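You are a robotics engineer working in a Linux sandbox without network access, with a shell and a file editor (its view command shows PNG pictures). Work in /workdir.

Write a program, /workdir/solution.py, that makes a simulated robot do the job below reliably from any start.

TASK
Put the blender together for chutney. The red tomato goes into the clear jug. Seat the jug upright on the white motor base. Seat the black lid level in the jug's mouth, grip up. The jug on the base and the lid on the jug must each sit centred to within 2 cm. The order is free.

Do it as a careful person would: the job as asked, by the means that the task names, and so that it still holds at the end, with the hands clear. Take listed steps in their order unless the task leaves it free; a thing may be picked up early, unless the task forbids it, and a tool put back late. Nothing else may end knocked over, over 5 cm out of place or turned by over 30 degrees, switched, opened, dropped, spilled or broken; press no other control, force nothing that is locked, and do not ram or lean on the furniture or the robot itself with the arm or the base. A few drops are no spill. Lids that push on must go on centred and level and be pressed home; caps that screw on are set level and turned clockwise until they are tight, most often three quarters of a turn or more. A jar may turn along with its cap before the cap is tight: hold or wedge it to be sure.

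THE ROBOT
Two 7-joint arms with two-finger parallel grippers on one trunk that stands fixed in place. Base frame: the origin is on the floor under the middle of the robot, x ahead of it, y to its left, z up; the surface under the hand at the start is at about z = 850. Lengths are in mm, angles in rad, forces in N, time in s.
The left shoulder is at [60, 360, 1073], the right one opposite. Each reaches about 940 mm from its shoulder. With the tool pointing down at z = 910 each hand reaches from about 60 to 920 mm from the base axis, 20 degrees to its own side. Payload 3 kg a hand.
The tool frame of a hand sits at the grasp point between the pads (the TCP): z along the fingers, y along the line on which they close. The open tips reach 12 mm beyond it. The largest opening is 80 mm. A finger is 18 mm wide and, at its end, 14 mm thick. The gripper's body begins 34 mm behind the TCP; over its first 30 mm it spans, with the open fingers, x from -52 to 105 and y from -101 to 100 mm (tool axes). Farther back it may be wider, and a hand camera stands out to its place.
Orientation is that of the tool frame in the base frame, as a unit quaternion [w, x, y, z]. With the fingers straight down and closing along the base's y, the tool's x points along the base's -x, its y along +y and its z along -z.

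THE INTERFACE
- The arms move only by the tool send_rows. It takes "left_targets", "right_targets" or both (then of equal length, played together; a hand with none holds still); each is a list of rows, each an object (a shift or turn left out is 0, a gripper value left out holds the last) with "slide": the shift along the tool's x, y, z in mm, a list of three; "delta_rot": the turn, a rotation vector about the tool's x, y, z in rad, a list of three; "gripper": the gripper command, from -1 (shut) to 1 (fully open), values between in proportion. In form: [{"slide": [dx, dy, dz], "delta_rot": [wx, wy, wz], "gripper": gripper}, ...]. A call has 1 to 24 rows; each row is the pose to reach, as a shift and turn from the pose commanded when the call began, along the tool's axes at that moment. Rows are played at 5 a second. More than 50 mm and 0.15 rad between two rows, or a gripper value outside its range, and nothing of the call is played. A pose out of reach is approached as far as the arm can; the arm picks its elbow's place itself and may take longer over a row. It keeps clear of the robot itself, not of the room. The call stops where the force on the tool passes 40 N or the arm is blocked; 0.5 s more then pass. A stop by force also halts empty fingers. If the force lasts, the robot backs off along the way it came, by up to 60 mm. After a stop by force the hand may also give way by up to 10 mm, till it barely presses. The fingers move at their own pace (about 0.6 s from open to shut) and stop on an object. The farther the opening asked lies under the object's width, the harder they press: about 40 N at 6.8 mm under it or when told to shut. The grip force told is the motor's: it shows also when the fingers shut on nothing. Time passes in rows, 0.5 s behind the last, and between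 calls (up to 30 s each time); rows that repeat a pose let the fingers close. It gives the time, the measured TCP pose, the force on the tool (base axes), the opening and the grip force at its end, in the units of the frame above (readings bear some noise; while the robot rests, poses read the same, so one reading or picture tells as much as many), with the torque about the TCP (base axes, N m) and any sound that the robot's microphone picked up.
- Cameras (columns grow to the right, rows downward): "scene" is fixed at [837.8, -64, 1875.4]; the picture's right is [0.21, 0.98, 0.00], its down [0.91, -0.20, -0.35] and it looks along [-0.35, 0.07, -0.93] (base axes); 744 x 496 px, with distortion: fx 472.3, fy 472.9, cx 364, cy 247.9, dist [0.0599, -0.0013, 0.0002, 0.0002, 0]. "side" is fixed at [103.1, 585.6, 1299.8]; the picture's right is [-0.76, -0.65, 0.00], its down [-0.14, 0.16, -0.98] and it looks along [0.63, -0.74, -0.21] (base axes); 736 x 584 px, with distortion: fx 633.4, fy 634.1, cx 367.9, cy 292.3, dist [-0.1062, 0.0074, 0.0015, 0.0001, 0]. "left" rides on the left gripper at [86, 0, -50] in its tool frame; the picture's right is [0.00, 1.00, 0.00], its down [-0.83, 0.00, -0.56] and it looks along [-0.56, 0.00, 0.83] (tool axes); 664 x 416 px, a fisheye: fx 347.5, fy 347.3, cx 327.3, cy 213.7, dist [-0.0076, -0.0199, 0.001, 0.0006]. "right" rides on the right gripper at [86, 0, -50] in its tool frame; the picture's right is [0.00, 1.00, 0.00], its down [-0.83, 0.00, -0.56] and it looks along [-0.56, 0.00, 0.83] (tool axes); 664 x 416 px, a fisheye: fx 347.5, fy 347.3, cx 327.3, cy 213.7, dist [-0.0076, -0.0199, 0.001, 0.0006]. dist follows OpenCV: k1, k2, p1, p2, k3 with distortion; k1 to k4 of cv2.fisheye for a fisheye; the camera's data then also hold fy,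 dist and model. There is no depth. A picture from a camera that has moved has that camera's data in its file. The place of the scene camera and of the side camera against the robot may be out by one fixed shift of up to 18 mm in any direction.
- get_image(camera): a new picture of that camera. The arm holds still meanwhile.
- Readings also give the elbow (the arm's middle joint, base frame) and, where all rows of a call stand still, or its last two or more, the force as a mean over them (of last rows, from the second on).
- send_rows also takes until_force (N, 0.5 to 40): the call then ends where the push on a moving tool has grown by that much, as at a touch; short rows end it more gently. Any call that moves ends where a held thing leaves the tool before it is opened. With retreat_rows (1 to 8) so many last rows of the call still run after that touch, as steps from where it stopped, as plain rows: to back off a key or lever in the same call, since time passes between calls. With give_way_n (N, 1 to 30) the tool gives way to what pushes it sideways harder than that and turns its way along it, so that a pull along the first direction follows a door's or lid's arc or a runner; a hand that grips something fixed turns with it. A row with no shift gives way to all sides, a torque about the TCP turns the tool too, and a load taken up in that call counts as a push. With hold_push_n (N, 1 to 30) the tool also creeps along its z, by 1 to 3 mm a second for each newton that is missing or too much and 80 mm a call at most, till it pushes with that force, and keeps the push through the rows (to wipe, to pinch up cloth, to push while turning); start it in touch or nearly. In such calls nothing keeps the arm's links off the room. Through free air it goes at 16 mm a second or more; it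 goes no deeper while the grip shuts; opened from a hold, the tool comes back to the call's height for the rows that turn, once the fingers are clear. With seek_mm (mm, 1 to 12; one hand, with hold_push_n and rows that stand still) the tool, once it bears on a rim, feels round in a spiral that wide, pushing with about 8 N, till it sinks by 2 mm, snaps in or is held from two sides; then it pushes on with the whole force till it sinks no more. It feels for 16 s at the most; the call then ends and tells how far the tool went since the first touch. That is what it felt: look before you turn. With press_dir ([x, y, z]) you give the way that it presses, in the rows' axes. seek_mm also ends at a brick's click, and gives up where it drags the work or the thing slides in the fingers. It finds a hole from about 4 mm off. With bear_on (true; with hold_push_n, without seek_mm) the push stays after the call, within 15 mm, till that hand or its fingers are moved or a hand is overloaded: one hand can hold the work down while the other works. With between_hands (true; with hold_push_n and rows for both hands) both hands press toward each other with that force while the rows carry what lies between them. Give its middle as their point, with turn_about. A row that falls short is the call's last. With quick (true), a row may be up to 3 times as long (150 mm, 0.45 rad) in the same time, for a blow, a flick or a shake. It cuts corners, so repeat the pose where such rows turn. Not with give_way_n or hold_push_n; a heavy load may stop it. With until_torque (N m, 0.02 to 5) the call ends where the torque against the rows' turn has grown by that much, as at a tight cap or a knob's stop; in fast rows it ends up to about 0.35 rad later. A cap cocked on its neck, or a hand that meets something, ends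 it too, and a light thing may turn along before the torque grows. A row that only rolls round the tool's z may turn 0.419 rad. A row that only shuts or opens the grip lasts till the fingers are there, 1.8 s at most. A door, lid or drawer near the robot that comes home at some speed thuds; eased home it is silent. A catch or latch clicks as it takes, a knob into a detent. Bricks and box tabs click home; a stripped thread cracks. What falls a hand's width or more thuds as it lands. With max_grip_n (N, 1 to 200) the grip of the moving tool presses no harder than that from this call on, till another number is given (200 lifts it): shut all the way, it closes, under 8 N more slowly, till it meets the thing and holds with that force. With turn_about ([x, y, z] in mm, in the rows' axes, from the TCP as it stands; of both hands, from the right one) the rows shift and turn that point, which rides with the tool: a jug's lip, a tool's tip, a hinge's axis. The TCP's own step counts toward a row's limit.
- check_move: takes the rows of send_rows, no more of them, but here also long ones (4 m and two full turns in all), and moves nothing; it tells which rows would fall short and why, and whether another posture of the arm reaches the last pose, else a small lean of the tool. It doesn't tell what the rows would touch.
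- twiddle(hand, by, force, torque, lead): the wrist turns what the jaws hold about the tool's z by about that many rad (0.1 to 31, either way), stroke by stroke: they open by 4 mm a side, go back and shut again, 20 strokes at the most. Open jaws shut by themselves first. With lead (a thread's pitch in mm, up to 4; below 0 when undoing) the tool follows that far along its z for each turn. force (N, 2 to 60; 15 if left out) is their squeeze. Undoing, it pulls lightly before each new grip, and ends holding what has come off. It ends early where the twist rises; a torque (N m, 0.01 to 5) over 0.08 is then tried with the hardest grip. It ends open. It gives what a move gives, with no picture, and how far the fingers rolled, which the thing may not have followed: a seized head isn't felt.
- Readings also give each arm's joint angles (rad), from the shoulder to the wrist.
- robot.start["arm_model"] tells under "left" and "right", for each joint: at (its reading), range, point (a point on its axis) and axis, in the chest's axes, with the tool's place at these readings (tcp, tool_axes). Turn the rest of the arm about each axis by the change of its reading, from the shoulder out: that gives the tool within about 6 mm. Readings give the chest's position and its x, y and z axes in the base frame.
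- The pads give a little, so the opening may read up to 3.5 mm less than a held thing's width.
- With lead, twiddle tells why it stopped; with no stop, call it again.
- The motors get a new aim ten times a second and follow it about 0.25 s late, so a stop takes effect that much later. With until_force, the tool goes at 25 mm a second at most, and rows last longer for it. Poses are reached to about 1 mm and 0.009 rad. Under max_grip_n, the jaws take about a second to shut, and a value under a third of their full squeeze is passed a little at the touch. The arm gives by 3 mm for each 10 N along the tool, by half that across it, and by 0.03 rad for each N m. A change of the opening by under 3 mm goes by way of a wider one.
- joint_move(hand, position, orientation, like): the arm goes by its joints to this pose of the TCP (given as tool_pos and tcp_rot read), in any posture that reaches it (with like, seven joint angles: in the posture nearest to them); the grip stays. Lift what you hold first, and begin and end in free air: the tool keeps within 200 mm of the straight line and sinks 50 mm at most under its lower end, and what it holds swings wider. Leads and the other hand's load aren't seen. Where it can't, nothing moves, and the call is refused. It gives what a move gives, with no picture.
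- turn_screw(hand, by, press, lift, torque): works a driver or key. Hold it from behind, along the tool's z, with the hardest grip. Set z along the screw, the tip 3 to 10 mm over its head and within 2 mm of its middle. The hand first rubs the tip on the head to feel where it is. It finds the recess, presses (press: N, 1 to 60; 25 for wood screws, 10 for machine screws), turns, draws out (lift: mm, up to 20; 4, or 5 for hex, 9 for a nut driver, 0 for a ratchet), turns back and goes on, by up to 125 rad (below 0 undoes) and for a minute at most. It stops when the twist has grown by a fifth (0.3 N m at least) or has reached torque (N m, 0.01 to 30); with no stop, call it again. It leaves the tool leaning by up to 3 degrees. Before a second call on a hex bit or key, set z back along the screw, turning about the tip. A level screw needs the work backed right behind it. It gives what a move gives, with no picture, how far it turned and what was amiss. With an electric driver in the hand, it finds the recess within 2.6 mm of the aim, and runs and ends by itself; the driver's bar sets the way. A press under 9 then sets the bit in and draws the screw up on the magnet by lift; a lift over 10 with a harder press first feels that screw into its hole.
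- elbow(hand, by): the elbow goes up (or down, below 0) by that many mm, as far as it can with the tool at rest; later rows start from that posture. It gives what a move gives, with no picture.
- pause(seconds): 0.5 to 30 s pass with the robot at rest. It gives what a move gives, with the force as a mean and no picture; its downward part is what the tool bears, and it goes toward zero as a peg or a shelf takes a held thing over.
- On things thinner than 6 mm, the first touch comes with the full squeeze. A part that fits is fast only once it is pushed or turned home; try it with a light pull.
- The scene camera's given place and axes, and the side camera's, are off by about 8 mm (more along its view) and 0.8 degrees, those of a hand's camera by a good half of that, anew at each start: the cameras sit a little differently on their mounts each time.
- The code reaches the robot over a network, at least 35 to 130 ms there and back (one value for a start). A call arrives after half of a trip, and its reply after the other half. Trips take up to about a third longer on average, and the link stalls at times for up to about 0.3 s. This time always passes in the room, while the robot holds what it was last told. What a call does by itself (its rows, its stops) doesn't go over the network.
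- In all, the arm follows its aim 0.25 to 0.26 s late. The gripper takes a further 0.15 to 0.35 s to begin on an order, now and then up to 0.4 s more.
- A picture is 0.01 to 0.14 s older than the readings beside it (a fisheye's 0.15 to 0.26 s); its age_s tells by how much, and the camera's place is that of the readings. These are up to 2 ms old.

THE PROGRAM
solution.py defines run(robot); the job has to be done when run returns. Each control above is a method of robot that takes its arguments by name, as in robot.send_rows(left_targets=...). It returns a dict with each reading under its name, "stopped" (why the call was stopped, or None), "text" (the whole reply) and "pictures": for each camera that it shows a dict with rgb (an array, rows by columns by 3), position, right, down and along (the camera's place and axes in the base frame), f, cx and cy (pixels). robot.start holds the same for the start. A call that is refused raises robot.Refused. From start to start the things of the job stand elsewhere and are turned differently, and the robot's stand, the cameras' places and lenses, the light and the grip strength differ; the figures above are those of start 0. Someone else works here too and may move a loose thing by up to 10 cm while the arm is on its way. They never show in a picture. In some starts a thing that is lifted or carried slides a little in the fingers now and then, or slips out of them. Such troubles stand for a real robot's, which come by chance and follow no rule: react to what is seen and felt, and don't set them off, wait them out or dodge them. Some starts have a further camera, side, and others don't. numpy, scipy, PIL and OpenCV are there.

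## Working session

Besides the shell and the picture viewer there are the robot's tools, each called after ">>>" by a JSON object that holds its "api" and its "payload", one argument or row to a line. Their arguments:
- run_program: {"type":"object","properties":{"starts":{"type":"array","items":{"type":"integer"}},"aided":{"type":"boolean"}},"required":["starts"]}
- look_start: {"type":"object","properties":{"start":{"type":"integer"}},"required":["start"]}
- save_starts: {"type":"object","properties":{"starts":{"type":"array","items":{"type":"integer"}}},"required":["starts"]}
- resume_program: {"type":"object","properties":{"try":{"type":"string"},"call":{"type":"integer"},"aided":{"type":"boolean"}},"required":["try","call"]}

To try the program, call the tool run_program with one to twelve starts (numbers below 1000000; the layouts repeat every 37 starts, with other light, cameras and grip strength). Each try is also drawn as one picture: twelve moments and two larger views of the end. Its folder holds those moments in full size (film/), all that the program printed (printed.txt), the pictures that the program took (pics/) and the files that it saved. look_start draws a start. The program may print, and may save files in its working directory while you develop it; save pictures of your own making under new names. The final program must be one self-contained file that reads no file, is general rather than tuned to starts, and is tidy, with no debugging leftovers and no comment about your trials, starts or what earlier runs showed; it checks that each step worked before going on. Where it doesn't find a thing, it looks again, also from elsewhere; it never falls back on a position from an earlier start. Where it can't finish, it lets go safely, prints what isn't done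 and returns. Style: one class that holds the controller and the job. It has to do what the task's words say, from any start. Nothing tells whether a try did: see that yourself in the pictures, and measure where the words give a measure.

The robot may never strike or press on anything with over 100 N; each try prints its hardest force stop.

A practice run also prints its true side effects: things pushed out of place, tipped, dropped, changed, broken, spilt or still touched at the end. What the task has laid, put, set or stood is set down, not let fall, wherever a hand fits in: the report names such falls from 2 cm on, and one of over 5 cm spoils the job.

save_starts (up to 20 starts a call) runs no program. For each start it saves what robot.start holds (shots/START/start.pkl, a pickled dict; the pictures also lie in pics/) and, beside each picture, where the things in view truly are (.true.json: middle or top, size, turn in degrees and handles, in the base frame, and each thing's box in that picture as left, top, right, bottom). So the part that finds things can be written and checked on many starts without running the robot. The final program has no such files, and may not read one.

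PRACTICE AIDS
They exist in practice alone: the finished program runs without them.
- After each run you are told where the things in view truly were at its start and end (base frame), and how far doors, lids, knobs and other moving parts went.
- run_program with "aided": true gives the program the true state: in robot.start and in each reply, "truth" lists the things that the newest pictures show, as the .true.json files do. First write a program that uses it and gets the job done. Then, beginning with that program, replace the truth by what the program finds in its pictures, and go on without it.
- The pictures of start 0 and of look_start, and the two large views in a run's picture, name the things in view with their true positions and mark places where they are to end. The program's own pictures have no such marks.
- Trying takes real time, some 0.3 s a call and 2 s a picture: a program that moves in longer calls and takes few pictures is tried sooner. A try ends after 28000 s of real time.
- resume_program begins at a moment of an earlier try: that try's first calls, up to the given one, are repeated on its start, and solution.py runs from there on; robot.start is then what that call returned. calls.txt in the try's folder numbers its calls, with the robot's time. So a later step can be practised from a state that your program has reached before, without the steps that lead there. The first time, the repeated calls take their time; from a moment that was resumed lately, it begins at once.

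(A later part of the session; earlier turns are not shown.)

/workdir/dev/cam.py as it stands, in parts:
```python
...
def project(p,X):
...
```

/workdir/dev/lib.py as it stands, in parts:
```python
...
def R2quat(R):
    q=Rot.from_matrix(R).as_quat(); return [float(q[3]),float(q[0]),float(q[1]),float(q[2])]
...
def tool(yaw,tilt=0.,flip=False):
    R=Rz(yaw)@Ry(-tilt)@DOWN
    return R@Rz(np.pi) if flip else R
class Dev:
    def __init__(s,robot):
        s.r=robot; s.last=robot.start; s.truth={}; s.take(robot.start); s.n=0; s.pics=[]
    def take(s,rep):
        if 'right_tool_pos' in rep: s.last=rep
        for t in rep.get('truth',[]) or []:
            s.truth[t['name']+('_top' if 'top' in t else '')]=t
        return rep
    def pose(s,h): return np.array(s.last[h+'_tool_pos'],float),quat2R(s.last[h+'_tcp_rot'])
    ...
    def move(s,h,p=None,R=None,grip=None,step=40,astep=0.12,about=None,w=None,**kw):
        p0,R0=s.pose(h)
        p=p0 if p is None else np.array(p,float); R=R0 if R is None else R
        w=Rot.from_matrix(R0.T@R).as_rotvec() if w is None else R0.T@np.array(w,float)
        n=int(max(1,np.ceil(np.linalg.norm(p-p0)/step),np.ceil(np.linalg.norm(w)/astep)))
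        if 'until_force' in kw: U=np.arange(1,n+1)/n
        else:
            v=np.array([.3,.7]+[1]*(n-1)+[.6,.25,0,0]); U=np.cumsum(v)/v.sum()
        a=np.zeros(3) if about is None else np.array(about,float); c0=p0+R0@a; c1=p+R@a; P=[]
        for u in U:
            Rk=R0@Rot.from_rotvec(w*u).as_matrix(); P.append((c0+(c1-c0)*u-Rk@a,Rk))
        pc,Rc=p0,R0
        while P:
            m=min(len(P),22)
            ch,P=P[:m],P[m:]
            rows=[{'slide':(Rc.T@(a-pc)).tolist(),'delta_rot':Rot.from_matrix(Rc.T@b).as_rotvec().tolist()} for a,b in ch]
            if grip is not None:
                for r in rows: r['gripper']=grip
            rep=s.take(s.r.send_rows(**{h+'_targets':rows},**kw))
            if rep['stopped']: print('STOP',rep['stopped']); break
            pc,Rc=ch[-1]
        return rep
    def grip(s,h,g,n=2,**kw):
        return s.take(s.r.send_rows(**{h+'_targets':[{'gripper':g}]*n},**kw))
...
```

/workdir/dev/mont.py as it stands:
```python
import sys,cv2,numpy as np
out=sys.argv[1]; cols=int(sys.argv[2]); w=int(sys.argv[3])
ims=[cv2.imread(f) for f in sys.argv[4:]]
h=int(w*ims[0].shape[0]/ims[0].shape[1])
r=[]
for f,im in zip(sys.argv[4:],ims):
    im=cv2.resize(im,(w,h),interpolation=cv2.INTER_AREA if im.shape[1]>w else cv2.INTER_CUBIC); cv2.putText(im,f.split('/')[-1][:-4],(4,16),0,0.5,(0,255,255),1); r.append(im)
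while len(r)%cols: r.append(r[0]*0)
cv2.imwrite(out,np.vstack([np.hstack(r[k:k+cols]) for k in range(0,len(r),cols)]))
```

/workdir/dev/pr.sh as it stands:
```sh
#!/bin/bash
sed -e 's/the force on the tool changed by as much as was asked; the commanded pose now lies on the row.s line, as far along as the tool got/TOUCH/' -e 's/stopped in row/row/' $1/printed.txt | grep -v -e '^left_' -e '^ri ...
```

View /workdir/viz/a.png

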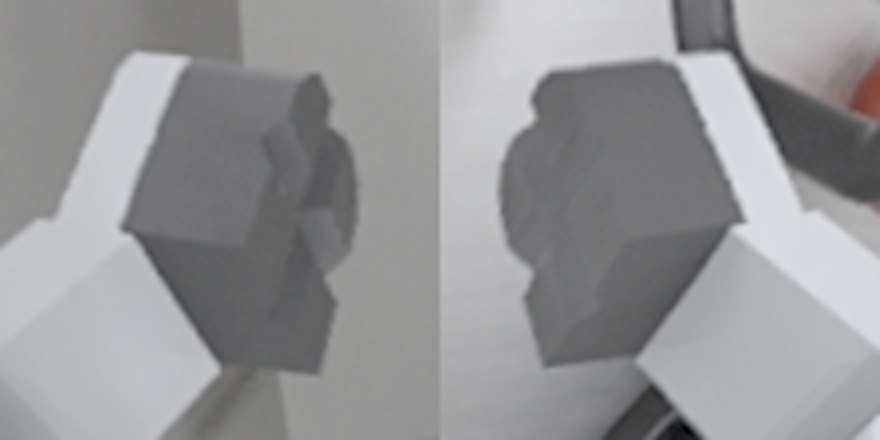

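>>> {"api": "resume_program", "payload": {
  "try": "runs/006_start0",
  "call": 62,
  "aided": true
}}

```text
start 0: the program ran to its end; ended at 240 s after 77 calls; force stops 0; side effects: none; picture: runs/008_start0/film.png
truly, at the start (base frame, mm): tomato middle [741.0, 168.0, 876.0]; blender jug top [584.0, 28.0, 872.0], turned 0.0 degrees; blender jug middle [609.0, 28.0, 953.0], turned 0.0 degrees; blender's base top [831.0, -173.0, 1000.0], turned -48.0 degrees; blender lid middle [589.0, -165.0, 869.0], turned -33.0 degrees; blender jug's rim top [584.0, 28.0, 1055.0], turned 90.0 degrees; blender drive middle [831.0, -173.0, 996.0], turned to -0.0 degrees (shut 0.0, open 180.0); blender speed dial middle [769.0, -104.0, 935.0], turned to 0.0 degrees (shut 0.0, open 120.0)
truly, at the end (base frame, mm): tomato middle [592.0, 31.0, 898.0]; blender jug top [590.0, 24.0, 872.0], turned 163.0 degrees; blender jug middle [566.0, 31.0, 953.0], turned 163.0 degrees; blender's base top [831.0, -173.0, 1000.0], turned -48.0 degrees; blender lid middle [589.0, 23.0, 1062.0], turned -32.0 degrees; blender jug's rim top [590.0, 24.0, 1055.0], turned -107.0 degrees; kitchen scale tare button middle [594.0, 345.0, 869.0], slid to -0.0 (shut 0.0, open 2.0)
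truly, parts that move: blender drive turns from 0 (shut) to 180 (open) degrees: -0 at the start, -0 to -0 on the way, -0 at the end; blender speed dial turns from 0 (shut) to 120 (open) degrees: 0 at the start, 0 to 0 on the way, 0 at the end; kettle lid turns from 0 (shut) to 82 (open) degrees: -0 at the start, -0 to -0 on the way, -0 at the end; kettle switch turns from 0 (shut) to 14 (open) degrees: 0 at the start, 0 to 0 on the way, 0 at the end; kitchen scale tare button slides from 0 (shut) to 2 (open) mm: -0 at the start, -0 to -0 on the way, -0 at the end
 1.44, 2.66, -2.86, 1.84, 2.07] []
at t 199.4 pos [448.1, 41.3, 997.5] q [0.691, -0.104, 0.71, 0.087] F [0.2, 0.6, 0.7] T [-0.02, 0.03, 0.04] open 33.6 gf 0.1 stop None J [-0.53, 1.04, 1.44, 2.62, -2.85, 1.7, 2.07] []
shut t 201.4 pos [448.1, 41.5, 997.5] q [0.691, -0.104, 0.71, 0.087] F [-0.9, 0.5, -0.1] T [-0.03, 0.01, 0.01] open 0.1 gf 31.1 stop None J [-0.53, 1.04, 1.44, 2.62, -2.85, 1.7, 2.07] []
lift t 205.7 pos [447.4, 41.2, 1026.5] q [0.691, -0.104, 0.71, 0.087] F [-0.8, -0.2, 0.5] T [0.01, 0.0, -0.02] open 0.1 gf 31.0 stop None J [-0.59, 1.04, 1.54, 2.63, -2.8, 1.68, 2.03] []
    blender jug {'centre': [566.0, 31.0, 953.0], 'tilt': 0, 'yaw': 163.0, 'foot_top_z': [850.0, 1055.0]}
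    blender jug_top {'top': [590.0, 24.0, 872.0], 'yaw': 163.0}
    blender jug {'centre': [566.0, 31.0, 953.0], 'tilt': 0, 'yaw': 163.0, 'foot_top_z': [850.0, 1055.0]}
    blender jug {'centre': [566.0, 31.0, 953.0], 'tilt': 0, 'yaw': 163.0, 'foot_top_z': [850.0, 1055.0]}
pre 90 70 90 t 218.7 pos [385.4, 22.0, 1003.4] q [0.671, -0.083, 0.726, 0.126] F [-0.5, -0.4, -0.2] T [-0.03, 0.0, 0.01] open 39.9 gf 0.0 stop None J [-0.6, 1.16, 1.52, 2.8, -2.86, 1.82, 2.07] []
STOP stopped in row 3 (right hand): the arm was blocked (upper arm on something outside); the commanded pose is now the measured one
STOP stopped in row 2 (right hand): the arm was blocked (upper arm on something outside); the commanded pose is now the measured one
at t 221.6 pos [405.0, 37.5, 1010.4] q [0.668, -0.078, 0.728, 0.131] F [-0.5, -0.3, 0.1] T [0.0, -0.01, 0.0] open 39.9 gf 0.2 stop stopped in row 2 (right hand): the arm was blocked (upper arm on something outside); the commanded pose is now the measured one J [-0.58, 1.17, 1.53, 2.72, -2.85, 1.76, 2.07] []
shut t 223.6 pos [405.1, 37.5, 1010.4] q [0.668, -0.079, 0.728, 0.131] F [0.3, 0.3, 1.1] T [-0.02, 0.05, 0.01] open 0.0 gf 31.5 stop None J [-0.58, 1.17, 1.53, 2.72, -2.85, 1.76, 2.07] []
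lift t 228.0 pos [405.8, 37.7, 1040.8] q [0.668, -0.079, 0.728, 0.131] F [-0.3, -0.9, -0.1] T [-0.01, 0.0, -0.01] open 0.0 gf 31.4 stop None J [-0.62, 1.18, 1.62, 2.73, -2.79, 1.74, 2.01] []
    blender jug {'centre': [566.0, 31.0, 953.0], 'tilt': 0, 'yaw': 163.0, 'foot_top_z': [850.0, 1055.0]}
    blender jug_top {'top': [590.0, 24.0, 872.0], 'yaw': 163.0}
    blender jug {'centre': [566.0, 31.0, 953.0], 'tilt': 0, 'yaw': 163.0, 'foot_top_z': [850.0, 1055.0]}
    blender jug {'centre': [566.0, 31.0, 953.0], 'tilt': 0, 'yaw': 163.0, 'foot_top_z': [850.0, 1055.0]}
```

```bash
cd /workdir; dev/pr.sh $(ls -d runs/* | tail -1) | grep -v '^at '
```

```text
pre 0 0 0 t 118.8 pos [488.5, 54.6, 1103.4] q [-0.001, 0.156, 0.988, -0.001] F [0.3, 0.7, -0.5] T [0.04, 0.0, -0.01] open 51.6 gf 0.1 stop None J [0.02, 0.18, 0.8, 1.82, -0.13, 1.2, 1.17] []
shut t 124.7 pos [498.1, 51.4, 1031.4] q [0.0, 0.156, 0.988, 0.003] F [-0.6, -0.1, 0.5] T [-0.06, 0.0, -0.05] open 17.9 gf 40.1 stop None J [0.01, 0.27, 0.8, 1.92, -0.22, 1.04, 1.21] []
lift t 128.9 pos [498.4, 51.9, 1061.2] q [0.0, 0.156, 0.988, 0.002] F [-0.1, 0.3, -5.2] T [-0.05, 0.13, -0.04] open 17.9 gf 40.2 stop None J [0.01, 0.23, 0.8, 1.88, -0.19, 1.1, 1.19] []
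    blender jug {'centre': [551.0, 35.0, 966.0], 'tilt': 14, 'yaw': 162.0, 'foot_top_z': [844.0, 1089.0]}
    blender jug_top {'top': [556.0, 34.0, 882.0], 'yaw': 162.0}
    blender jug {'centre': [551.0, 35.0, 966.0], 'tilt': 14, 'yaw': 162.0, 'foot_top_z': [844.0, 1089.0]}
    blender jug {'centre': [568.0, 29.0, 953.0], 'tilt': 0, 'yaw': 162.0, 'foot_top_z': [850.0, 1055.0]}
pre 90 0 0 t 147.6 pos [412.9, 78.5, 989.6] q [0.7, 0.111, 0.696, -0.111] F [-0.4, -0.2, -0.4] T [0.02, 0.0, 0.04] open 51.8 gf 0.0 stop None J [0.04, 1.33, 1.39, 2.26, -2.64, 2.52, 2.08] []
shut t 153.6 pos [487.6, 55.3, 991.4] q [0.697, 0.111, 0.7, -0.111] F [0.1, -0.4, 0.6] T [0.02, -0.02, -0.02] open 17.6 gf 41.0 stop None J [-0.11, 1.28, 1.37, 2.24, -2.68, 2.34, 2.05] []
lift t 157.8 pos [487.7, 55.9, 1020.1] q [0.698, 0.111, 0.699, -0.112] F [1.2, -0.3, -5.2] T [0.08, 0.27, -0.01] open 17.6 gf 39.7 stop None J [-0.13, 1.25, 1.43, 2.25, -2.66, 2.34, 2.0] []
    blender jug {'centre': [560.0, 32.0, 965.0], 'tilt': 12, 'yaw': 162.0, 'foot_top_z': [845.0, 1085.0]}
    blender jug_top {'top': [567.0, 30.0, 881.0], 'yaw': 162.0}
    blender jug {'centre': [560.0, 32.0, 965.0], 'tilt': 12, 'yaw': 162.0, 'foot_top_z': [845.0, 1085.0]}
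    blender jug {'centre': [568.0, 29.0, 953.0], 'tilt': 0, 'yaw': 162.0, 'foot_top_z': [850.0, 1055.0]}
pre 90 0 0 t 172.0 pos [413.2, 78.9, 1004.9] q [0.697, 0.11, 0.7, -0.111] F [0.0, -0.5, 0.0] T [0.03, 0.03, 0.0] open 51.4 gf 0.1 stop None J [0.03, 1.32, 1.43, 2.27, -2.63, 2.52, 2.05] []
shut t 178.0 pos [490.0, 54.4, 1005.1] q [0.7, 0.113, 0.697, -0.11] F [-0.4, 1.0, 0.9] T [-0.03, 0.0, -0.02] open 18.0 gf 40.3 stop None J [-0.13, 1.26, 1.4, 2.25, -2.68, 2.34, 2.03] []
lift t 182.2 pos [490.9, 53.4, 1035.8] q [0.701, 0.11, 0.696, -0.107] F [0.3, 0.6, -4.8] T [0.05, 0.12, -0.01] open 18.0 gf 40.1 stop None J [-0.16, 1.24, 1.45, 2.26, -2.67, 2.32, 1.98] []
    blender jug {'centre': [555.0, 34.0, 966.0], 'tilt': 13, 'yaw': 163.0, 'foot_top_z': [844.0, 1088.0]}
    blender jug_top {'top': [561.0, 33.0, 882.0], 'yaw': 163.0}
    blender jug {'centre': [555.0, 34.0, 966.0], 'tilt': 13, 'yaw': 163.0, 'foot_top_z': [844.0, 1088.0]}
    blender jug {'centre': [566.0, 31.0, 953.0], 'tilt': 0, 'yaw': 163.0, 'foot_top_z': [850.0, 1055.0]}
pre 90 60 0 t 197.2 pos [423.6, 42.4, 997.9] q [0.701, -0.086, 0.703, 0.083] F [0.1, -0.5, 0.3] T [0.03, 0.02, -0.04] open 33.6 gf 0.1 stop None J [-0.48, 1.08, 1.44, 2.66, -2.86, 1.84, 2.07] []
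shut t 201.4 pos [448.1, 41.5, 997.5] q [0.691, -0.104, 0.71, 0.087] F [-0.9, 0.5, -0.1] T [-0.03, 0.01, 0.01] open 0.1 gf 31.1 stop None J [-0.53, 1.04, 1.44, 2.62, -2.85, 1.7, 2.07] []
lift t 205.7 pos [447.4, 41.2, 1026.5] q [0.691, -0.104, 0.71, 0.087] F [-0.8, -0.2, 0.5] T [0.01, 0.0, -0.02] open 0.1 gf 31.0 stop None J [-0.59, 1.04, 1.54, 2.63, -2.8, 1.68, 2.03] []
    blender jug {'centre': [566.0, 31.0, 953.0], 'tilt': 0, 'yaw': 163.0, 'foot_top_z': [850.0, 1055.0]}
    blender jug_top {'top': [590.0, 24.0, 872.0], 'yaw': 163.0}
    blender jug {'centre': [566.0, 31.0, 953.0], 'tilt': 0, 'yaw': 163.0, 'foot_top_z': [850.0, 1055.0]}
    blender jug {'centre': [566.0, 31.0, 953.0], 'tilt': 0, 'yaw': 163.0, 'foot_top_z': [850.0, 1055.0]}
pre 90 70 90 t 218.7 pos [385.4, 22.0, 1003.4] q [0.671, -0.083, 0.726, 0.126] F [-0.5, -0.4, -0.2] T [-0.03, 0.0, 0.01] open 39.9 gf 0.0 stop None J [-0.6, 1.16, 1.52, 2.8, -2.86, 1.82, 2.07] []
STOP row 3 (right hand): the arm was blocked (upper arm on something outside); the commanded pose is now the measured one
STOP row 2 (right hand): the arm was blocked (upper arm on something outside); the commanded pose is now the measured one
shut t 223.6 pos [405.1, 37.5, 1010.4] q [0.668, -0.079, 0.728, 0.131] F [0.3, 0.3, 1.1] T [-0.02, 0.05, 0.01] open 0.0 gf 31.5 stop None J [-0.58, 1.17, 1.53, 2.72, -2.85, 1.76, 2.07] []
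lift t 228.0 pos [405.8, 37.7, 1040.8] q [0.668, -0.079, 0.728, 0.131] F [-0.3, -0.9, -0.1] T [-0.01, 0.0, -0.01] open 0.0 gf 31.4 stop None J [-0.62, 1.18, 1.62, 2.73, -2.79, 1.74, 2.01] []
    blender jug {'centre': [566.0, 31.0, 953.0], 'tilt': 0, 'yaw': 163.0, 'foot_top_z': [850.0, 1055.0]}
    blender jug_top {'top': [590.0, 24.0, 872.0], 'yaw': 163.0}
    blender jug {'centre': [566.0, 31.0, 953.0], 'tilt': 0, 'yaw': 163.0, 'foot_top_z': [850.0, 1055.0]}
    blender jug {'centre': [566.0, 31.0, 953.0], 'tilt': 0, 'yaw': 163.0, 'foot_top_z': [850.0, 1055.0]}
```

```bash
cd /workdir; python3 - <<'E'
s=open('dev/lib.py').read()
s=s.replace("            rep=s.take(s.r.send_rows(**{h+'_targets':rows},**kw))\n","            q0=s.last[h+'_joint angles']; rep=s.take(s.r.send_rows(**{h+'_targets':rows},**kw))\n            s.log.append(dict(h=h,q0=q0,rows=ch,q1=rep[h+'_joint angles'],pose=s.pose(h),stopped=rep['stopped'],elbow=rep[h+'_elbow'],t=rep['clock'])); pickle.dump(s.log,open('log.pkl','wb'))\n")
s=s.replace("s.n=0; s.pics=[]","s.n=0; s.pics=[]; s.log=[]")
open('dev/lib.py','w').write(s)
E
cat > dev/e4.py <<'E'
def run(robot):
    d=Dev(robot); h='right'; D=np.radians
    d.move('left',[400,450,1350])
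    def S(t): print(t,d.last['clock'],np.round(d.last['right_joint angles'],2),d.last['right_elbow'],d.last['right_tool_pos'],d.last['stopped'])
    for i in range(2): d.grip(h,1,10); S('still')
    rep=d.take(robot.elbow(hand=h,by=-40)); S('elbow')
    for i in range(2): d.grip(h,1,10); S('still')
    for i in range(2):
        d.move(h,[560,-150,1250]); S('a'); d.move(h,[560,-250,1250]); S('b')
    rep=d.take(robot.elbow(hand=h,by=100)); S('elbow')
    p,R=d.pose(h); t=time.time()
    rep=d.take(robot.joint_move(hand=h,position=p.tolist(),orientation=R2quat(R),like=[0.6,0,-0.4,1.7,0,1.5,0.2])); S('jm'); print(time.time()-t)
    for i in range(2): d.grip(h,1,10); S('still')
    for i in range(2):
        d.move(h,[560,-150,1250]); S('a'); d.move(h,[560,-250,1250]); S('b')
    for p,yaw,tilt in (([600,-50,1200],0,0),([600,-50,1200],30,20),([600,-50,1200],30,45),([750,-150,1250],20,45),([850,-180,1250],12,50),([900,-180,1250],12,60),([960,-180,1250],12,70),([800,-180,1250],12,60),([700,-180,1200],-30,60),([600,-200,1150],-70,60),([600,-200,1150],-70,0),([500,-200,1150],0,0),([400,-300,1100],0,0),([400,-200,1200],0,0)):
        d.move(h,p,tool(D(yaw),D(tilt))); S(f'{p} {yaw} {tilt}')
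    d.move(h,[550,-200,1250],tool(0,0,True),w=[0,0,np.pi]); S('flip')
    for p,yaw,tilt in (([600,-50,1200],0,0),([600,-50,1200],-30,45),([750,-150,1250],-10,45),([900,-180,1250],12,60),([700,-180,1200],-30,60),([600,-200,1150],-70,60),([600,-200,1150],-70,0)):
        d.move(h,p,tool(D(yaw),D(tilt),True)); S(f'{p} {yaw} {tilt}')
E
cat dev/lib.py dev/e4.py > solution.py
```

```text
(no output)
```

>>> {"api": "run_program", "payload": {
  "starts": [0]
}}

```text
start 0: the program ran to its end; ended at 107 s after 41 calls; force stops 0; side effects: none; picture: runs/009_start0/film.png
truly, at the start (base frame, mm): tomato middle [741.0, 168.0, 876.0]; blender jug top [584.0, 28.0, 872.0], turned 0.0 degrees; blender jug middle [609.0, 28.0, 953.0], turned 0.0 degrees; blender's base top [831.0, -173.0, 1000.0], turned -48.0 degrees; blender lid middle [589.0, -165.0, 869.0], turned -33.0 degrees; blender jug's rim top [584.0, 28.0, 1055.0], turned 90.0 degrees; blender drive middle [831.0, -173.0, 996.0], turned to -0.0 degrees (shut 0.0, open 180.0); blender speed dial middle [769.0, -104.0, 935.0], turned to 0.0 degrees (shut 0.0, open 120.0)
truly, at the end (base frame, mm): tomato middle [741.0, 168.0, 876.0]; blender jug top [584.0, 28.0, 872.0], turned 0.0 degrees; blender jug middle [609.0, 28.0, 953.0], turned 0.0 degrees; blender's base top [831.0, -173.0, 1000.0], turned -48.0 degrees; blender lid middle [589.0, -165.0, 869.0], turned -33.0 degrees; blender jug's rim top [584.0, 28.0, 1055.0], turned 90.0 degrees; blender drive middle [831.0, -173.0, 996.0], turned to -0.0 degrees (shut 0.0, open 180.0); blender speed dial middle [769.0, -104.0, 935.0], turned to 0.0 degrees (shut 0.0, open 120.0); blender middle [831.0, -173.0, 925.0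], turned -138.0 degrees; blender cord middle [934.0, -321.0, 971.0]; kettle switch middle [803.0, 83.0, 888.0], turned to 0.0 degrees (shut 0.0, open 14.0); blender plug middle [1038.0, -320.0, 1160.0], turned -90.0 degrees
truly, parts that move: blender drive turns from 0 (shut) to 180 (open) degrees: -0 at the start, -0 to -0 on the way, -0 at the end; blender speed dial turns from 0 (shut) to 120 (open) degrees: 0 at the start, 0 to 0 on the way, 0 at the end; kettle lid turns from 0 (shut) to 82 (open) degrees: -0 at the start, -0 to -0 on the way, -0 at the end; kettle switch turns from 0 (shut) to 14 (open) degrees: 0 at the start, 0 to 0 on the way, 0 at the end
None
[850, -180, 1250] 12 50 55.9 [ 0.49  0.44 -0.33  1.4   0.23  0.46 -0.12] [253.4, -287.0, 1324.9] [850.8, -180.5, 1250.4] None
[900, -180, 1250] 12 60 57.9 [ 0.4   0.6  -0.26  1.23  0.31  0.29 -0.18] [292.5, -284.6, 1288.8] [900.2, -180.3, 1249.5] None
[960, -180, 1250] 12 70 59.9 [ 0.29  0.95 -0.2   0.71  0.33  0.28 -0.18] [356.1, -287.6, 1187.8] [960.4, -179.9, 1250.8] None
[800, -180, 1250] 12 60 62.5 [ 0.58  0.25 -0.35  1.76  0.22  0.09 -0.12] [205.3, -301.2, 1362.1] [798.8, -181.3, 1249.5] None
[700, -180, 1200] -30 60 65.5 [ 1.78  0.7  -1.64  2.02 -0.17  0.42  1.06] [96.1, -148.1, 1318.2] [700.0, -178.9, 1200.3] None
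[600, -200, 1150] -70 60 68.3 [ 1.86  1.   -1.67  1.97 -0.05  1.12  1.46] [63.4, -89.0, 1251.3] [601.0, -199.6, 1150.0] None
[600, -200, 1150] -70 0 71.8 [ 1.74  0.36 -1.63  1.84  0.36  1.34  1.25] [122.9, -242.4, 1369.8] [600.1, -200.5, 1149.8] None
[500, -200, 1150] 0 0 75.6 [ 2.44  0.5  -2.25  2.16  0.39  1.33  0.03] [19.4, -243.9, 1374.8] [499.4, -200.4, 1150.1] None
[400, -300, 1100] 0 0 78.0 [ 2.39  0.95 -2.39  2.58  0.6   1.39 -0.38] [-62.0, -168.5, 1309.0] [399.5, -299.7, 1100.4] None
[400, -200, 1200] 0 0 80.4 [ 2.4   0.94 -2.38  2.25  0.6   1.66 -0.17] [-64.4, -168.8, 1306.0] [400.5, -201.1, 1200.1] None
flip 88.0 [ 2.39  0.24 -2.21  1.76  0.2   1.52 -2.97] [85.8, -292.1, 1393.2] [551.2, -199.4, 1249.8] None
[600, -50, 1200] 0 0 90.6 [ 2.71 -0.42 -1.94  1.46 -0.39  1.52 -2.38] [233.5, -353.7, 1347.8] [599.2, -49.3, 1201.2] None
[600, -50, 1200] -30 45 93.8 [ 2.58 -0.07 -1.85  1.86 -0.91  1.14 -1.55] [141.6, -317.3, 1387.6] [599.8, -51.2, 1199.2] None
[750, -150, 1250] -10 45 96.4 [ 2.47 -0.39 -1.92  1.61 -1.05  0.9  -2.08] [224.3, -390.9, 1354.1] [751.4, -149.6, 1249.9] None
[900, -180, 1250] 12 60 98.8 [ 2.69 -0.89 -2.    1.14 -1.3   0.58 -2.55] [332.2, -412.3, 1246.4] [898.9, -179.3, 1250.6] None
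[700, -180, 1200] -30 60 101.8 [ 2.43 -0.12 -1.98  1.92 -1.32  0.9  -1.46] [162.2, -345.8, 1381.8] [700.9, -181.9, 1198.9] None
[600, -200, 1150] -70 60 104.7 [ 2.62 -0.32 -1.87  1.87 -1.21  1.78 -0.98] [207.4, -351.7, 1365.4] [599.7, -200.0, 1151.2] None
STOP stopped in row 11 (right hand): the arm was blocked (forearm on something outside); the commanded pose is now the measured one
[600, -200, 1150] -70 0 107.4 [ 2.06 -0.49 -1.46  1.83 -0.68  1.46 -1.18] [198.5, -445.5, 1352.7] [599.0, -198.3, 1151.1] stopped in row 11 (right hand): the arm was blocked (forearm on something outside); the commanded pose is now the measured one
```

```bash
cd /workdir; dev/pr.sh runs/009_start0 | head -22; python3 dev/mont.py viz/a.png 2 700 $(ls runs/009_start0/film/* | tail -2)
```

```text
still 5.6 [ 0.11 -0.11  0.1   1.61  0.01  1.64  0.21] [109.4, -346.1, 1394.3] [561.7, -247.5, 1297.8] None
still 8.2 [ 0.11 -0.11  0.1   1.61  0.01  1.64  0.21] [109.4, -346.1, 1394.3] [561.7, -247.5, 1297.8] None
elbow 10.9 [-1.4  -0.55  1.18  1.58  0.51  1.77 -0.17] [111.8, -208.0, 1358.7] [562.0, -246.7, 1297.4] None
still 13.5 [-1.39 -0.55  1.18  1.58  0.51  1.77 -0.17] [110.4, -211.9, 1361.6] [562.0, -247.5, 1297.7] None
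still 16.1 [-1.39 -0.55  1.18  1.58  0.51  1.77 -0.17] [110.4, -211.9, 1361.6] [562.0, -247.5, 1297.7] None
a 18.3 [-1.33 -0.63  1.27  1.63  0.61  1.7  -0.04] [98.6, -179.3, 1340.5] [558.6, -149.6, 1250.7] None
b 20.5 [-1.34 -0.6   1.15  1.74  0.54  1.66 -0.21] [99.3, -195.8, 1353.1] [561.8, -250.0, 1249.0] None
a 22.7 [-1.33 -0.63  1.27  1.63  0.6   1.7  -0.04] [96.0, -180.1, 1345.1] [559.0, -150.8, 1250.4] None
b 24.9 [-1.32 -0.59  1.15  1.74  0.54  1.65 -0.2 ] [98.1, -197.3, 1350.8] [560.9, -248.8, 1249.4] None
elbow 27.4 [ 0.   -0.14  0.2   1.77  0.03  1.51  0.2 ] [92.8, -343.5, 1399.8] [560.9, -248.3, 1249.7] None
jm 29.1 [ 0.52 -0.15 -0.28  1.77 -0.04  1.51  0.25] [100.2, -364.5, 1399.1] [560.8, -248.5, 1249.4] None
1.8692471981048584
still 31.6 [ 0.52 -0.15 -0.28  1.77 -0.04  1.51  0.25] [100.2, -364.5, 1399.1] [560.7, -248.3, 1249.5] None
still 34.2 [ 0.52 -0.15 -0.28  1.77 -0.04  1.51  0.25] [100.2, -364.5, 1399.1] [560.7, -248.3, 1249.5] None
a 36.5 [ 0.58 -0.05 -0.18  1.67 -0.01  1.52  0.4 ] [124.7, -336.5, 1395.4] [560.1, -150.3, 1250.3] None
b 38.7 [ 0.5  -0.15 -0.26  1.78 -0.04  1.51  0.25] [98.4, -361.7, 1398.5] [560.3, -250.7, 1249.4] None
a 40.9 [ 0.56 -0.05 -0.16  1.67 -0.01  1.52  0.4 ] [124.8, -336.6, 1392.9] [560.3, -149.2, 1249.5] None
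b 43.1 [ 0.47 -0.15 -0.23  1.78 -0.04  1.51  0.24] [98.5, -364.0, 1394.7] [560.0, -250.0, 1250.4] None
[600, -50, 1200] 0 0 45.9 [ 0.68  0.2  -0.18  1.48  0.04  1.47  0.5 ] [180.6, -280.0, 1364.6] [599.4, -49.3, 1200.6] None
[600, -50, 1200] 30 20 48.7 [ 0.67 -0.01 -0.15  1.86 -0.    0.95  0.  ] [129.5, -321.1, 1391.4] [599.9, -50.2, 1200.0] None
[600, -50, 1200] 30 45 51.1 [ 0.66 -0.14 -0.14  2.21 -0.04  0.28  0.02] [92.8, -346.5, 1394.1] [600.7, -50.0, 1200.4] None
[750, -150, 1250] 20 45 53.7 [ 0.54  0.13 -0.25  1.76  0.16  0.47 -0.16] [172.9, -315.4, 1375.7] [748.6, -149.4, 1249.8] None
```

View /workdir/viz/a.png

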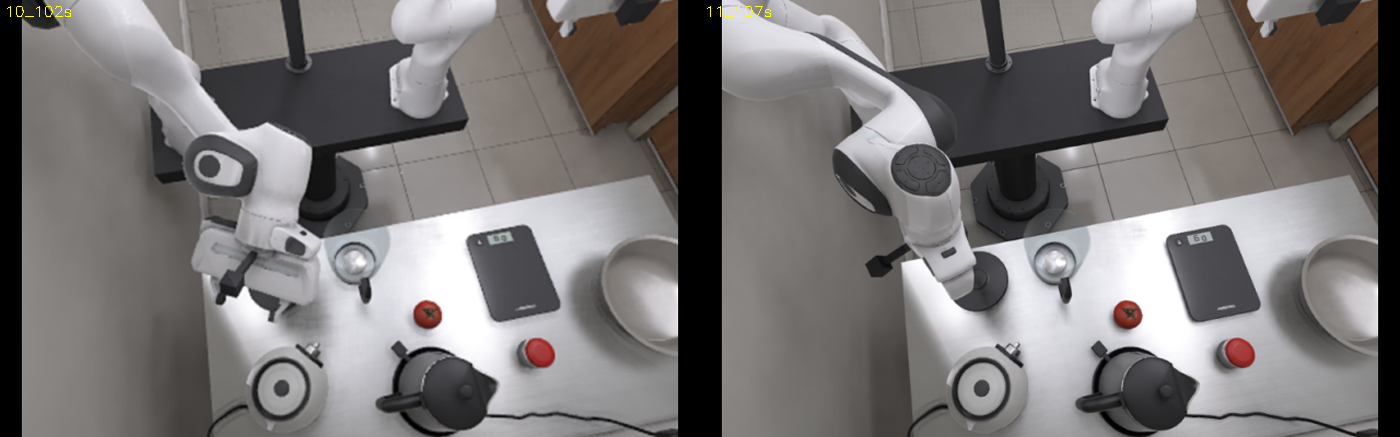

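```bash
cd /workdir; cat > dev/kin.py <<'E'
import numpy as np
from scipy.spatial.transform import Rotation as Rot
def rod(a,t):
    K=np.array([[0,-a[2],a[1]],[a[2],0,-a[0]],[-a[1],a[0],0]]); return np.eye(3)+np.sin(t)*K+(1-np.cos(t))*K@K
class Arm:
    def __init__(s,m,chest):
        s.at=np.array(m['at']); s.lo,s.hi=np.array(m['range']).T; s.P=np.array(m['point'])+chest; s.A=np.array(m['axis']); s.A/=np.linalg.norm(s.A,axis=1)[:,None]
        s.tcp=np.array(m['tcp'])+chest; s.R=np.array(m['tool_axes']).T
    def fk(s,q):
        R=np.eye(3); t=np.zeros(3); P=[];A=[]
        for i in range(7):
            P.append(R@s.P[i]+t); A.append(R@s.A[i]); Ri=rod(s.A[i],q[i]-s.at[i]); t=t+R@(s.P[i]-Ri@s.P[i]); R=R@Ri
        return R@s.tcp+t,R@s.R,np.array(P),np.array(A)
    def step(s,q,p,R,W=None,lam=1e-3,it=4,L=1000.):
        W=np.ones(7) if W is None else W
        for _ in range(it):
            p0,R0,P,A=s.fk(q); J=np.vstack([np.cross(A,p0-P).T/L,A.T]); e=np.r_[(p-p0)/L,Rot.from_matrix(R@R0.T).as_rotvec()]
            JW=J*W; q=np.clip(q+W*(J.T@np.linalg.solve(JW@J.T+lam**2*np.eye(6),e)),s.lo,s.hi)
        return q
E
python3 - <<'E'
import sys,pickle; sys.path.insert(0,'dev')
from kin import *
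np.set_printoptions(precision=2,suppress=True,linewidth=160)
s=pickle.load(open('shots/0/start.pkl','rb')); a=Arm(s['arm_model']['right'],np.array(s['chest position']))
for e in pickle.load(open('runs/009_start0/log.pkl','rb')):
    if e['h']!='right': continue
    q=np.array(e['q0'])
    for p,R in e['rows']: q=a.step(q,p,R)
    f=a.fk(np.array(e['q1']))
    print(np.array(e['q1']),q-e['q1'],'fkerr',f[0]-e['pose'][0],'elb',(f[2][3]-e['elbow']).round())
E
```

```text
[-1.33 -0.63  1.27  1.63  0.61  1.7  -0.04] [-0.01 -0.    0.   -0.    0.    0.   -0.  ] fkerr [ 0.1   0.27 -0.42] elb [-2.  0.  2.]
[-1.33 -0.6   1.15  1.74  0.54  1.66 -0.21] [ 0.01  0.   -0.01  0.   -0.    0.    0.  ] fkerr [-0.17  0.13 -0.  ] elb [-1. -0. -0.]
[-1.33 -0.63  1.27  1.63  0.6   1.7  -0.04] [-0.01 -0.    0.   -0.    0.    0.   -0.  ] fkerr [-0.14  0.18 -0.61] elb [ 1.  1. -2.]
[-1.32 -0.59  1.15  1.74  0.54  1.65 -0.2 ] [ 0.   -0.   -0.01  0.    0.    0.   -0.01] fkerr [-0.02 -0.15 -0.44] elb [-1. -0.  3.]
[ 0.58 -0.05 -0.18  1.67 -0.01  1.52  0.4 ] [ 0.01  0.   -0.01  0.   -0.   -0.    0.  ] fkerr [-0.13 -0.1   0.18] elb [-2. -0. -3.]
[ 0.5  -0.15 -0.26  1.78 -0.04  1.51  0.25] [ 0.01 -0.   -0.01 -0.   -0.    0.    0.  ] fkerr [ 0.32 -0.04 -0.22] elb [-1. -2. -1.]
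[ 0.56 -0.05 -0.16  1.67 -0.01  1.52  0.41] [ 0.01 -0.   -0.01  0.   -0.    0.   -0.  ] fkerr [ 0.08 -0.3   0.21] elb [-2.  1. -0.]
[ 0.47 -0.15 -0.23  1.77 -0.04  1.51  0.24] [ 0.01 -0.   -0.01  0.   -0.   -0.    0.  ] fkerr [ 0.02 -0.36 -0.06] elb [-1.  2.  3.]
[ 0.68  0.2  -0.18  1.48  0.04  1.47  0.5 ] [-0.07 -0.    0.08 -0.   -0.02 -0.    0.01] fkerr [-0.37  0.05 -0.91] elb [ 0. -1.  1.]
[ 0.67 -0.01 -0.15  1.86 -0.    0.95  0.  ] [ 0.01 -0.   -0.01  0.    0.   -0.01 -0.  ] fkerr [ 0.42 -0.35 -0.65] elb [-1. -0. -1.]
[ 0.66 -0.14 -0.14  2.21 -0.04  0.28  0.02] [ 0.01 -0.   -0.01  0.   -0.01  0.    0.01] fkerr [ 0.65 -0.59 -0.19] elb [4. 1. 3.]
[ 0.54  0.13 -0.25  1.76  0.16  0.47 -0.16] [ 0.02  0.   -0.02 -0.01 -0.    0.01  0.  ] fkerr [-0.16  1.07 -0.53] elb [ 1. -1.  0.]
[ 0.49  0.44 -0.33  1.4   0.23  0.46 -0.12] [-0.03 -0.01  0.04  0.   -0.03 -0.    0.02] fkerr [-0.15  0.93 -0.71] elb [-1.  0.  2.]
[ 0.4   0.6  -0.26  1.23  0.31  0.29 -0.18] [ 0.    0.   -0.01 -0.    0.01  0.   -0.01] fkerr [-0.27 -0.43  0.42] elb [ 0.  1. -0.]
[ 0.29  0.95 -0.2   0.71  0.33  0.28 -0.17] [ 0.   -0.   -0.    0.01  0.01 -0.01 -0.01] fkerr [-0.11  0.13 -0.13] elb [-0. -0.  4.]
[ 0.58  0.25 -0.35  1.76  0.21  0.09 -0.12] [ 0.03  0.01 -0.03 -0.01  0.01  0.01 -0.01] fkerr [ 0.26 -1.22 -0.77] elb [-1.  1. -2.]
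[ 1.78  0.7  -1.64  2.02 -0.17  0.42  1.06] [ 0.   -0.07  0.01 -0.01 -0.16  0.02  0.11] fkerr [-0.11  1.02 -0.37] elb [ 2.  1. -0.]
[ 1.86  0.99 -1.67  1.97 -0.05  1.11  1.46] [ 0.    0.01 -0.    0.    0.01 -0.   -0.01] fkerr [0.12 0.87 0.18] elb [1. 2. 1.]
[ 1.75  0.36 -1.63  1.84  0.36  1.34  1.25] [ 0.01 -0.01 -0.01  0.01 -0.   -0.01  0.  ] fkerr [-0.17 -0.21 -0.46] elb [-0.  1.  1.]
[ 2.44  0.5  -2.25  2.16  0.39  1.33  0.03] [ 0.02 -0.01 -0.01 -0.   -0.01 -0.    0.01] fkerr [-0.09  0.4   0.01] elb [1. 1. 1.]
[ 2.39  0.95 -2.39  2.58  0.59  1.39 -0.38] [ 0.19 -0.12 -0.13  0.02 -0.14 -0.09  0.14] fkerr [-0.03  0.05 -0.44] elb [-1.  1. -2.]
[ 2.4   0.94 -2.38  2.25  0.6   1.66 -0.17] [ 0.01 -0.   -0.    0.   -0.   -0.01  0.01] fkerr [ 0.32 -0.05 -0.18] elb [0. 0. 1.]
[ 2.4   0.44 -2.27  1.91  0.33  1.52 -2.3 ] [ 0.34 -0.12 -0.25  0.01 -0.14 -0.03  0.12] fkerr [ 0.33 -0.1   0.15] elb [-2.  0. -2.]
[ 2.39  0.24 -2.21  1.76  0.2   1.52 -2.97] [ 0.09 -0.02 -0.07  0.   -0.03 -0.    0.02] fkerr [ 0.2  -0.51 -0.36] elb [-2.  0. -2.]
[ 2.71 -0.42 -1.94  1.46 -0.39  1.52 -2.38] [ 0.03  0.03 -0.05  0.    0.03 -0.01 -0.02] fkerr [ 0.3  -0.21  0.2 ] elb [-0. -1.  2.]
[ 2.58 -0.07 -1.85  1.86 -0.91  1.15 -1.55] [ 0.11  0.01 -0.11 -0.    0.02 -0.01 -0.01] fkerr [-0.12  0.04  0.07] elb [-1.  1. -1.]
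[ 2.47 -0.39 -1.92  1.61 -1.05  0.9  -2.08] [ 0.02  0.03 -0.04  0.01  0.04 -0.02 -0.01] fkerr [ 0.17 -0.43  0.1 ] elb [-1.  1.  0.]
[ 2.69 -0.89 -2.    1.14 -1.29  0.58 -2.55] [ 0.01  0.01 -0.02 -0.    0.03 -0.02 -0.02] fkerr [ 0.   -0.03 -0.09] elb [ 1.  3. -1.]
[ 2.43 -0.12 -1.98  1.92 -1.32  0.9  -1.46] [ 0.07  0.01 -0.07 -0.01  0.02  0.01 -0.  ] fkerr [0.12 0.19 0.11] elb [-0. -2.  1.]
[ 2.62 -0.32 -1.87  1.87 -1.21  1.78 -0.98] [ 0.08  0.07 -0.12  0.01  0.05 -0.06 -0.02] fkerr [-0.37  0.27 -0.11] elb [-2. -1. -0.]
[ 2.06 -0.49 -1.46  1.83 -0.68  1.46 -1.19] [-0.04 -0.08  0.02 -0.01  0.1  -0.04 -0.04] fkerr [-0.08 -1.15 -0.95] elb [-0. -1.  3.]
```

```bash
cd /workdir; cat > dev/ov.py <<'E'
import sys,pickle; sys.path.insert(0,'dev')
from kin import *; from cam import *
s=pickle.load(open('shots/0/start.pkl','rb')); A={h:Arm(s['arm_model'][h],np.array(s['chest position'])) for h in('left','right')}
HAND=np.array([[0,y,z,r] for y in(-78,-40,0,40,78) for z,r in((-55,22),(-76,29))]+[[88,0,-51,23],[55,0,-78,13],[-42,0,-85,24],[0,0,-130,48],[0,0,-200,52],[0,0,-245,50],[-40,40,-132,36]],float)
def spheres(a,q):
    p,R,P,Ax=a.fk(q); S=[np.r_[p+R@h[:3],h[3]] for h in HAND]
    f=Ax[4]*np.sign(Ax[4]@(P[4]-P[3]))
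    for c,r in((P[2],65),((P[1]+P[2])/2,65),(P[3]+35*Ax[3],62),(P[3]-35*Ax[3],62),(P[4]-330*f,62),(P[4]-230*f,60),(P[4]-110*f+45*Ax[5],48),(P[4]-110*f-45*Ax[5],48),(P[4]+50*Ax[5],58),(P[4]-50*Ax[5],58),(P[4],55)): S.append(np.r_[c,r])
    return np.array(S)
out=[]
L=[(q,h) for r,hs in(('006',{'mouth':'left','rimlift':'right','turned':'right'}),) for q in pickle.load(open(f'runs/{r}_start0/pics.pkl','rb')) if (h:=hs.get(q['name']))]
L+=[(q,'right') for q in pickle.load(open('runs/007_start0/pics.pkl','rb')) if q['cam']=='side'][:2]
L+=[(dict(pic=s['pictures']['side'],read=s),'right')]
for q,h in L:
    p=q['pic']; S=spheres(A[h],np.array(q['read'][h+'_joint angles'])); im=cv2.resize(p['rgb'],None,fx=1.6,fy=1.6,interpolation=cv2.INTER_CUBIC)
    for k,c in enumerate(S):
        uv=project(p,c[:3])*1.6; z=(c[:3]-p['position'])@p['along']
        if z>100: cv2.circle(im,tuple(uv.round().astype(int).tolist()),int(1.6*p['f']*c[3]/z),(255,0,0) if k in(10,11) else (0,0,255) if k==12 else (255,0,255) if k==16 else (0,200,0),1)
    c=(project(p,S[13,:3])*1.6).astype(int); x0=np.clip(c[0]-220,0,im.shape[1]-520); y0=np.clip(c[1]-240,0,im.shape[0]-440); out.append(im[y0:y0+440,x0:x0+520])
cv2.imwrite('viz/a.png',np.vstack([np.hstack(out[:3]),np.hstack(out[3:6])])[...,::-1])
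E
python3 dev/ov.py
```

```text
(no output)
```

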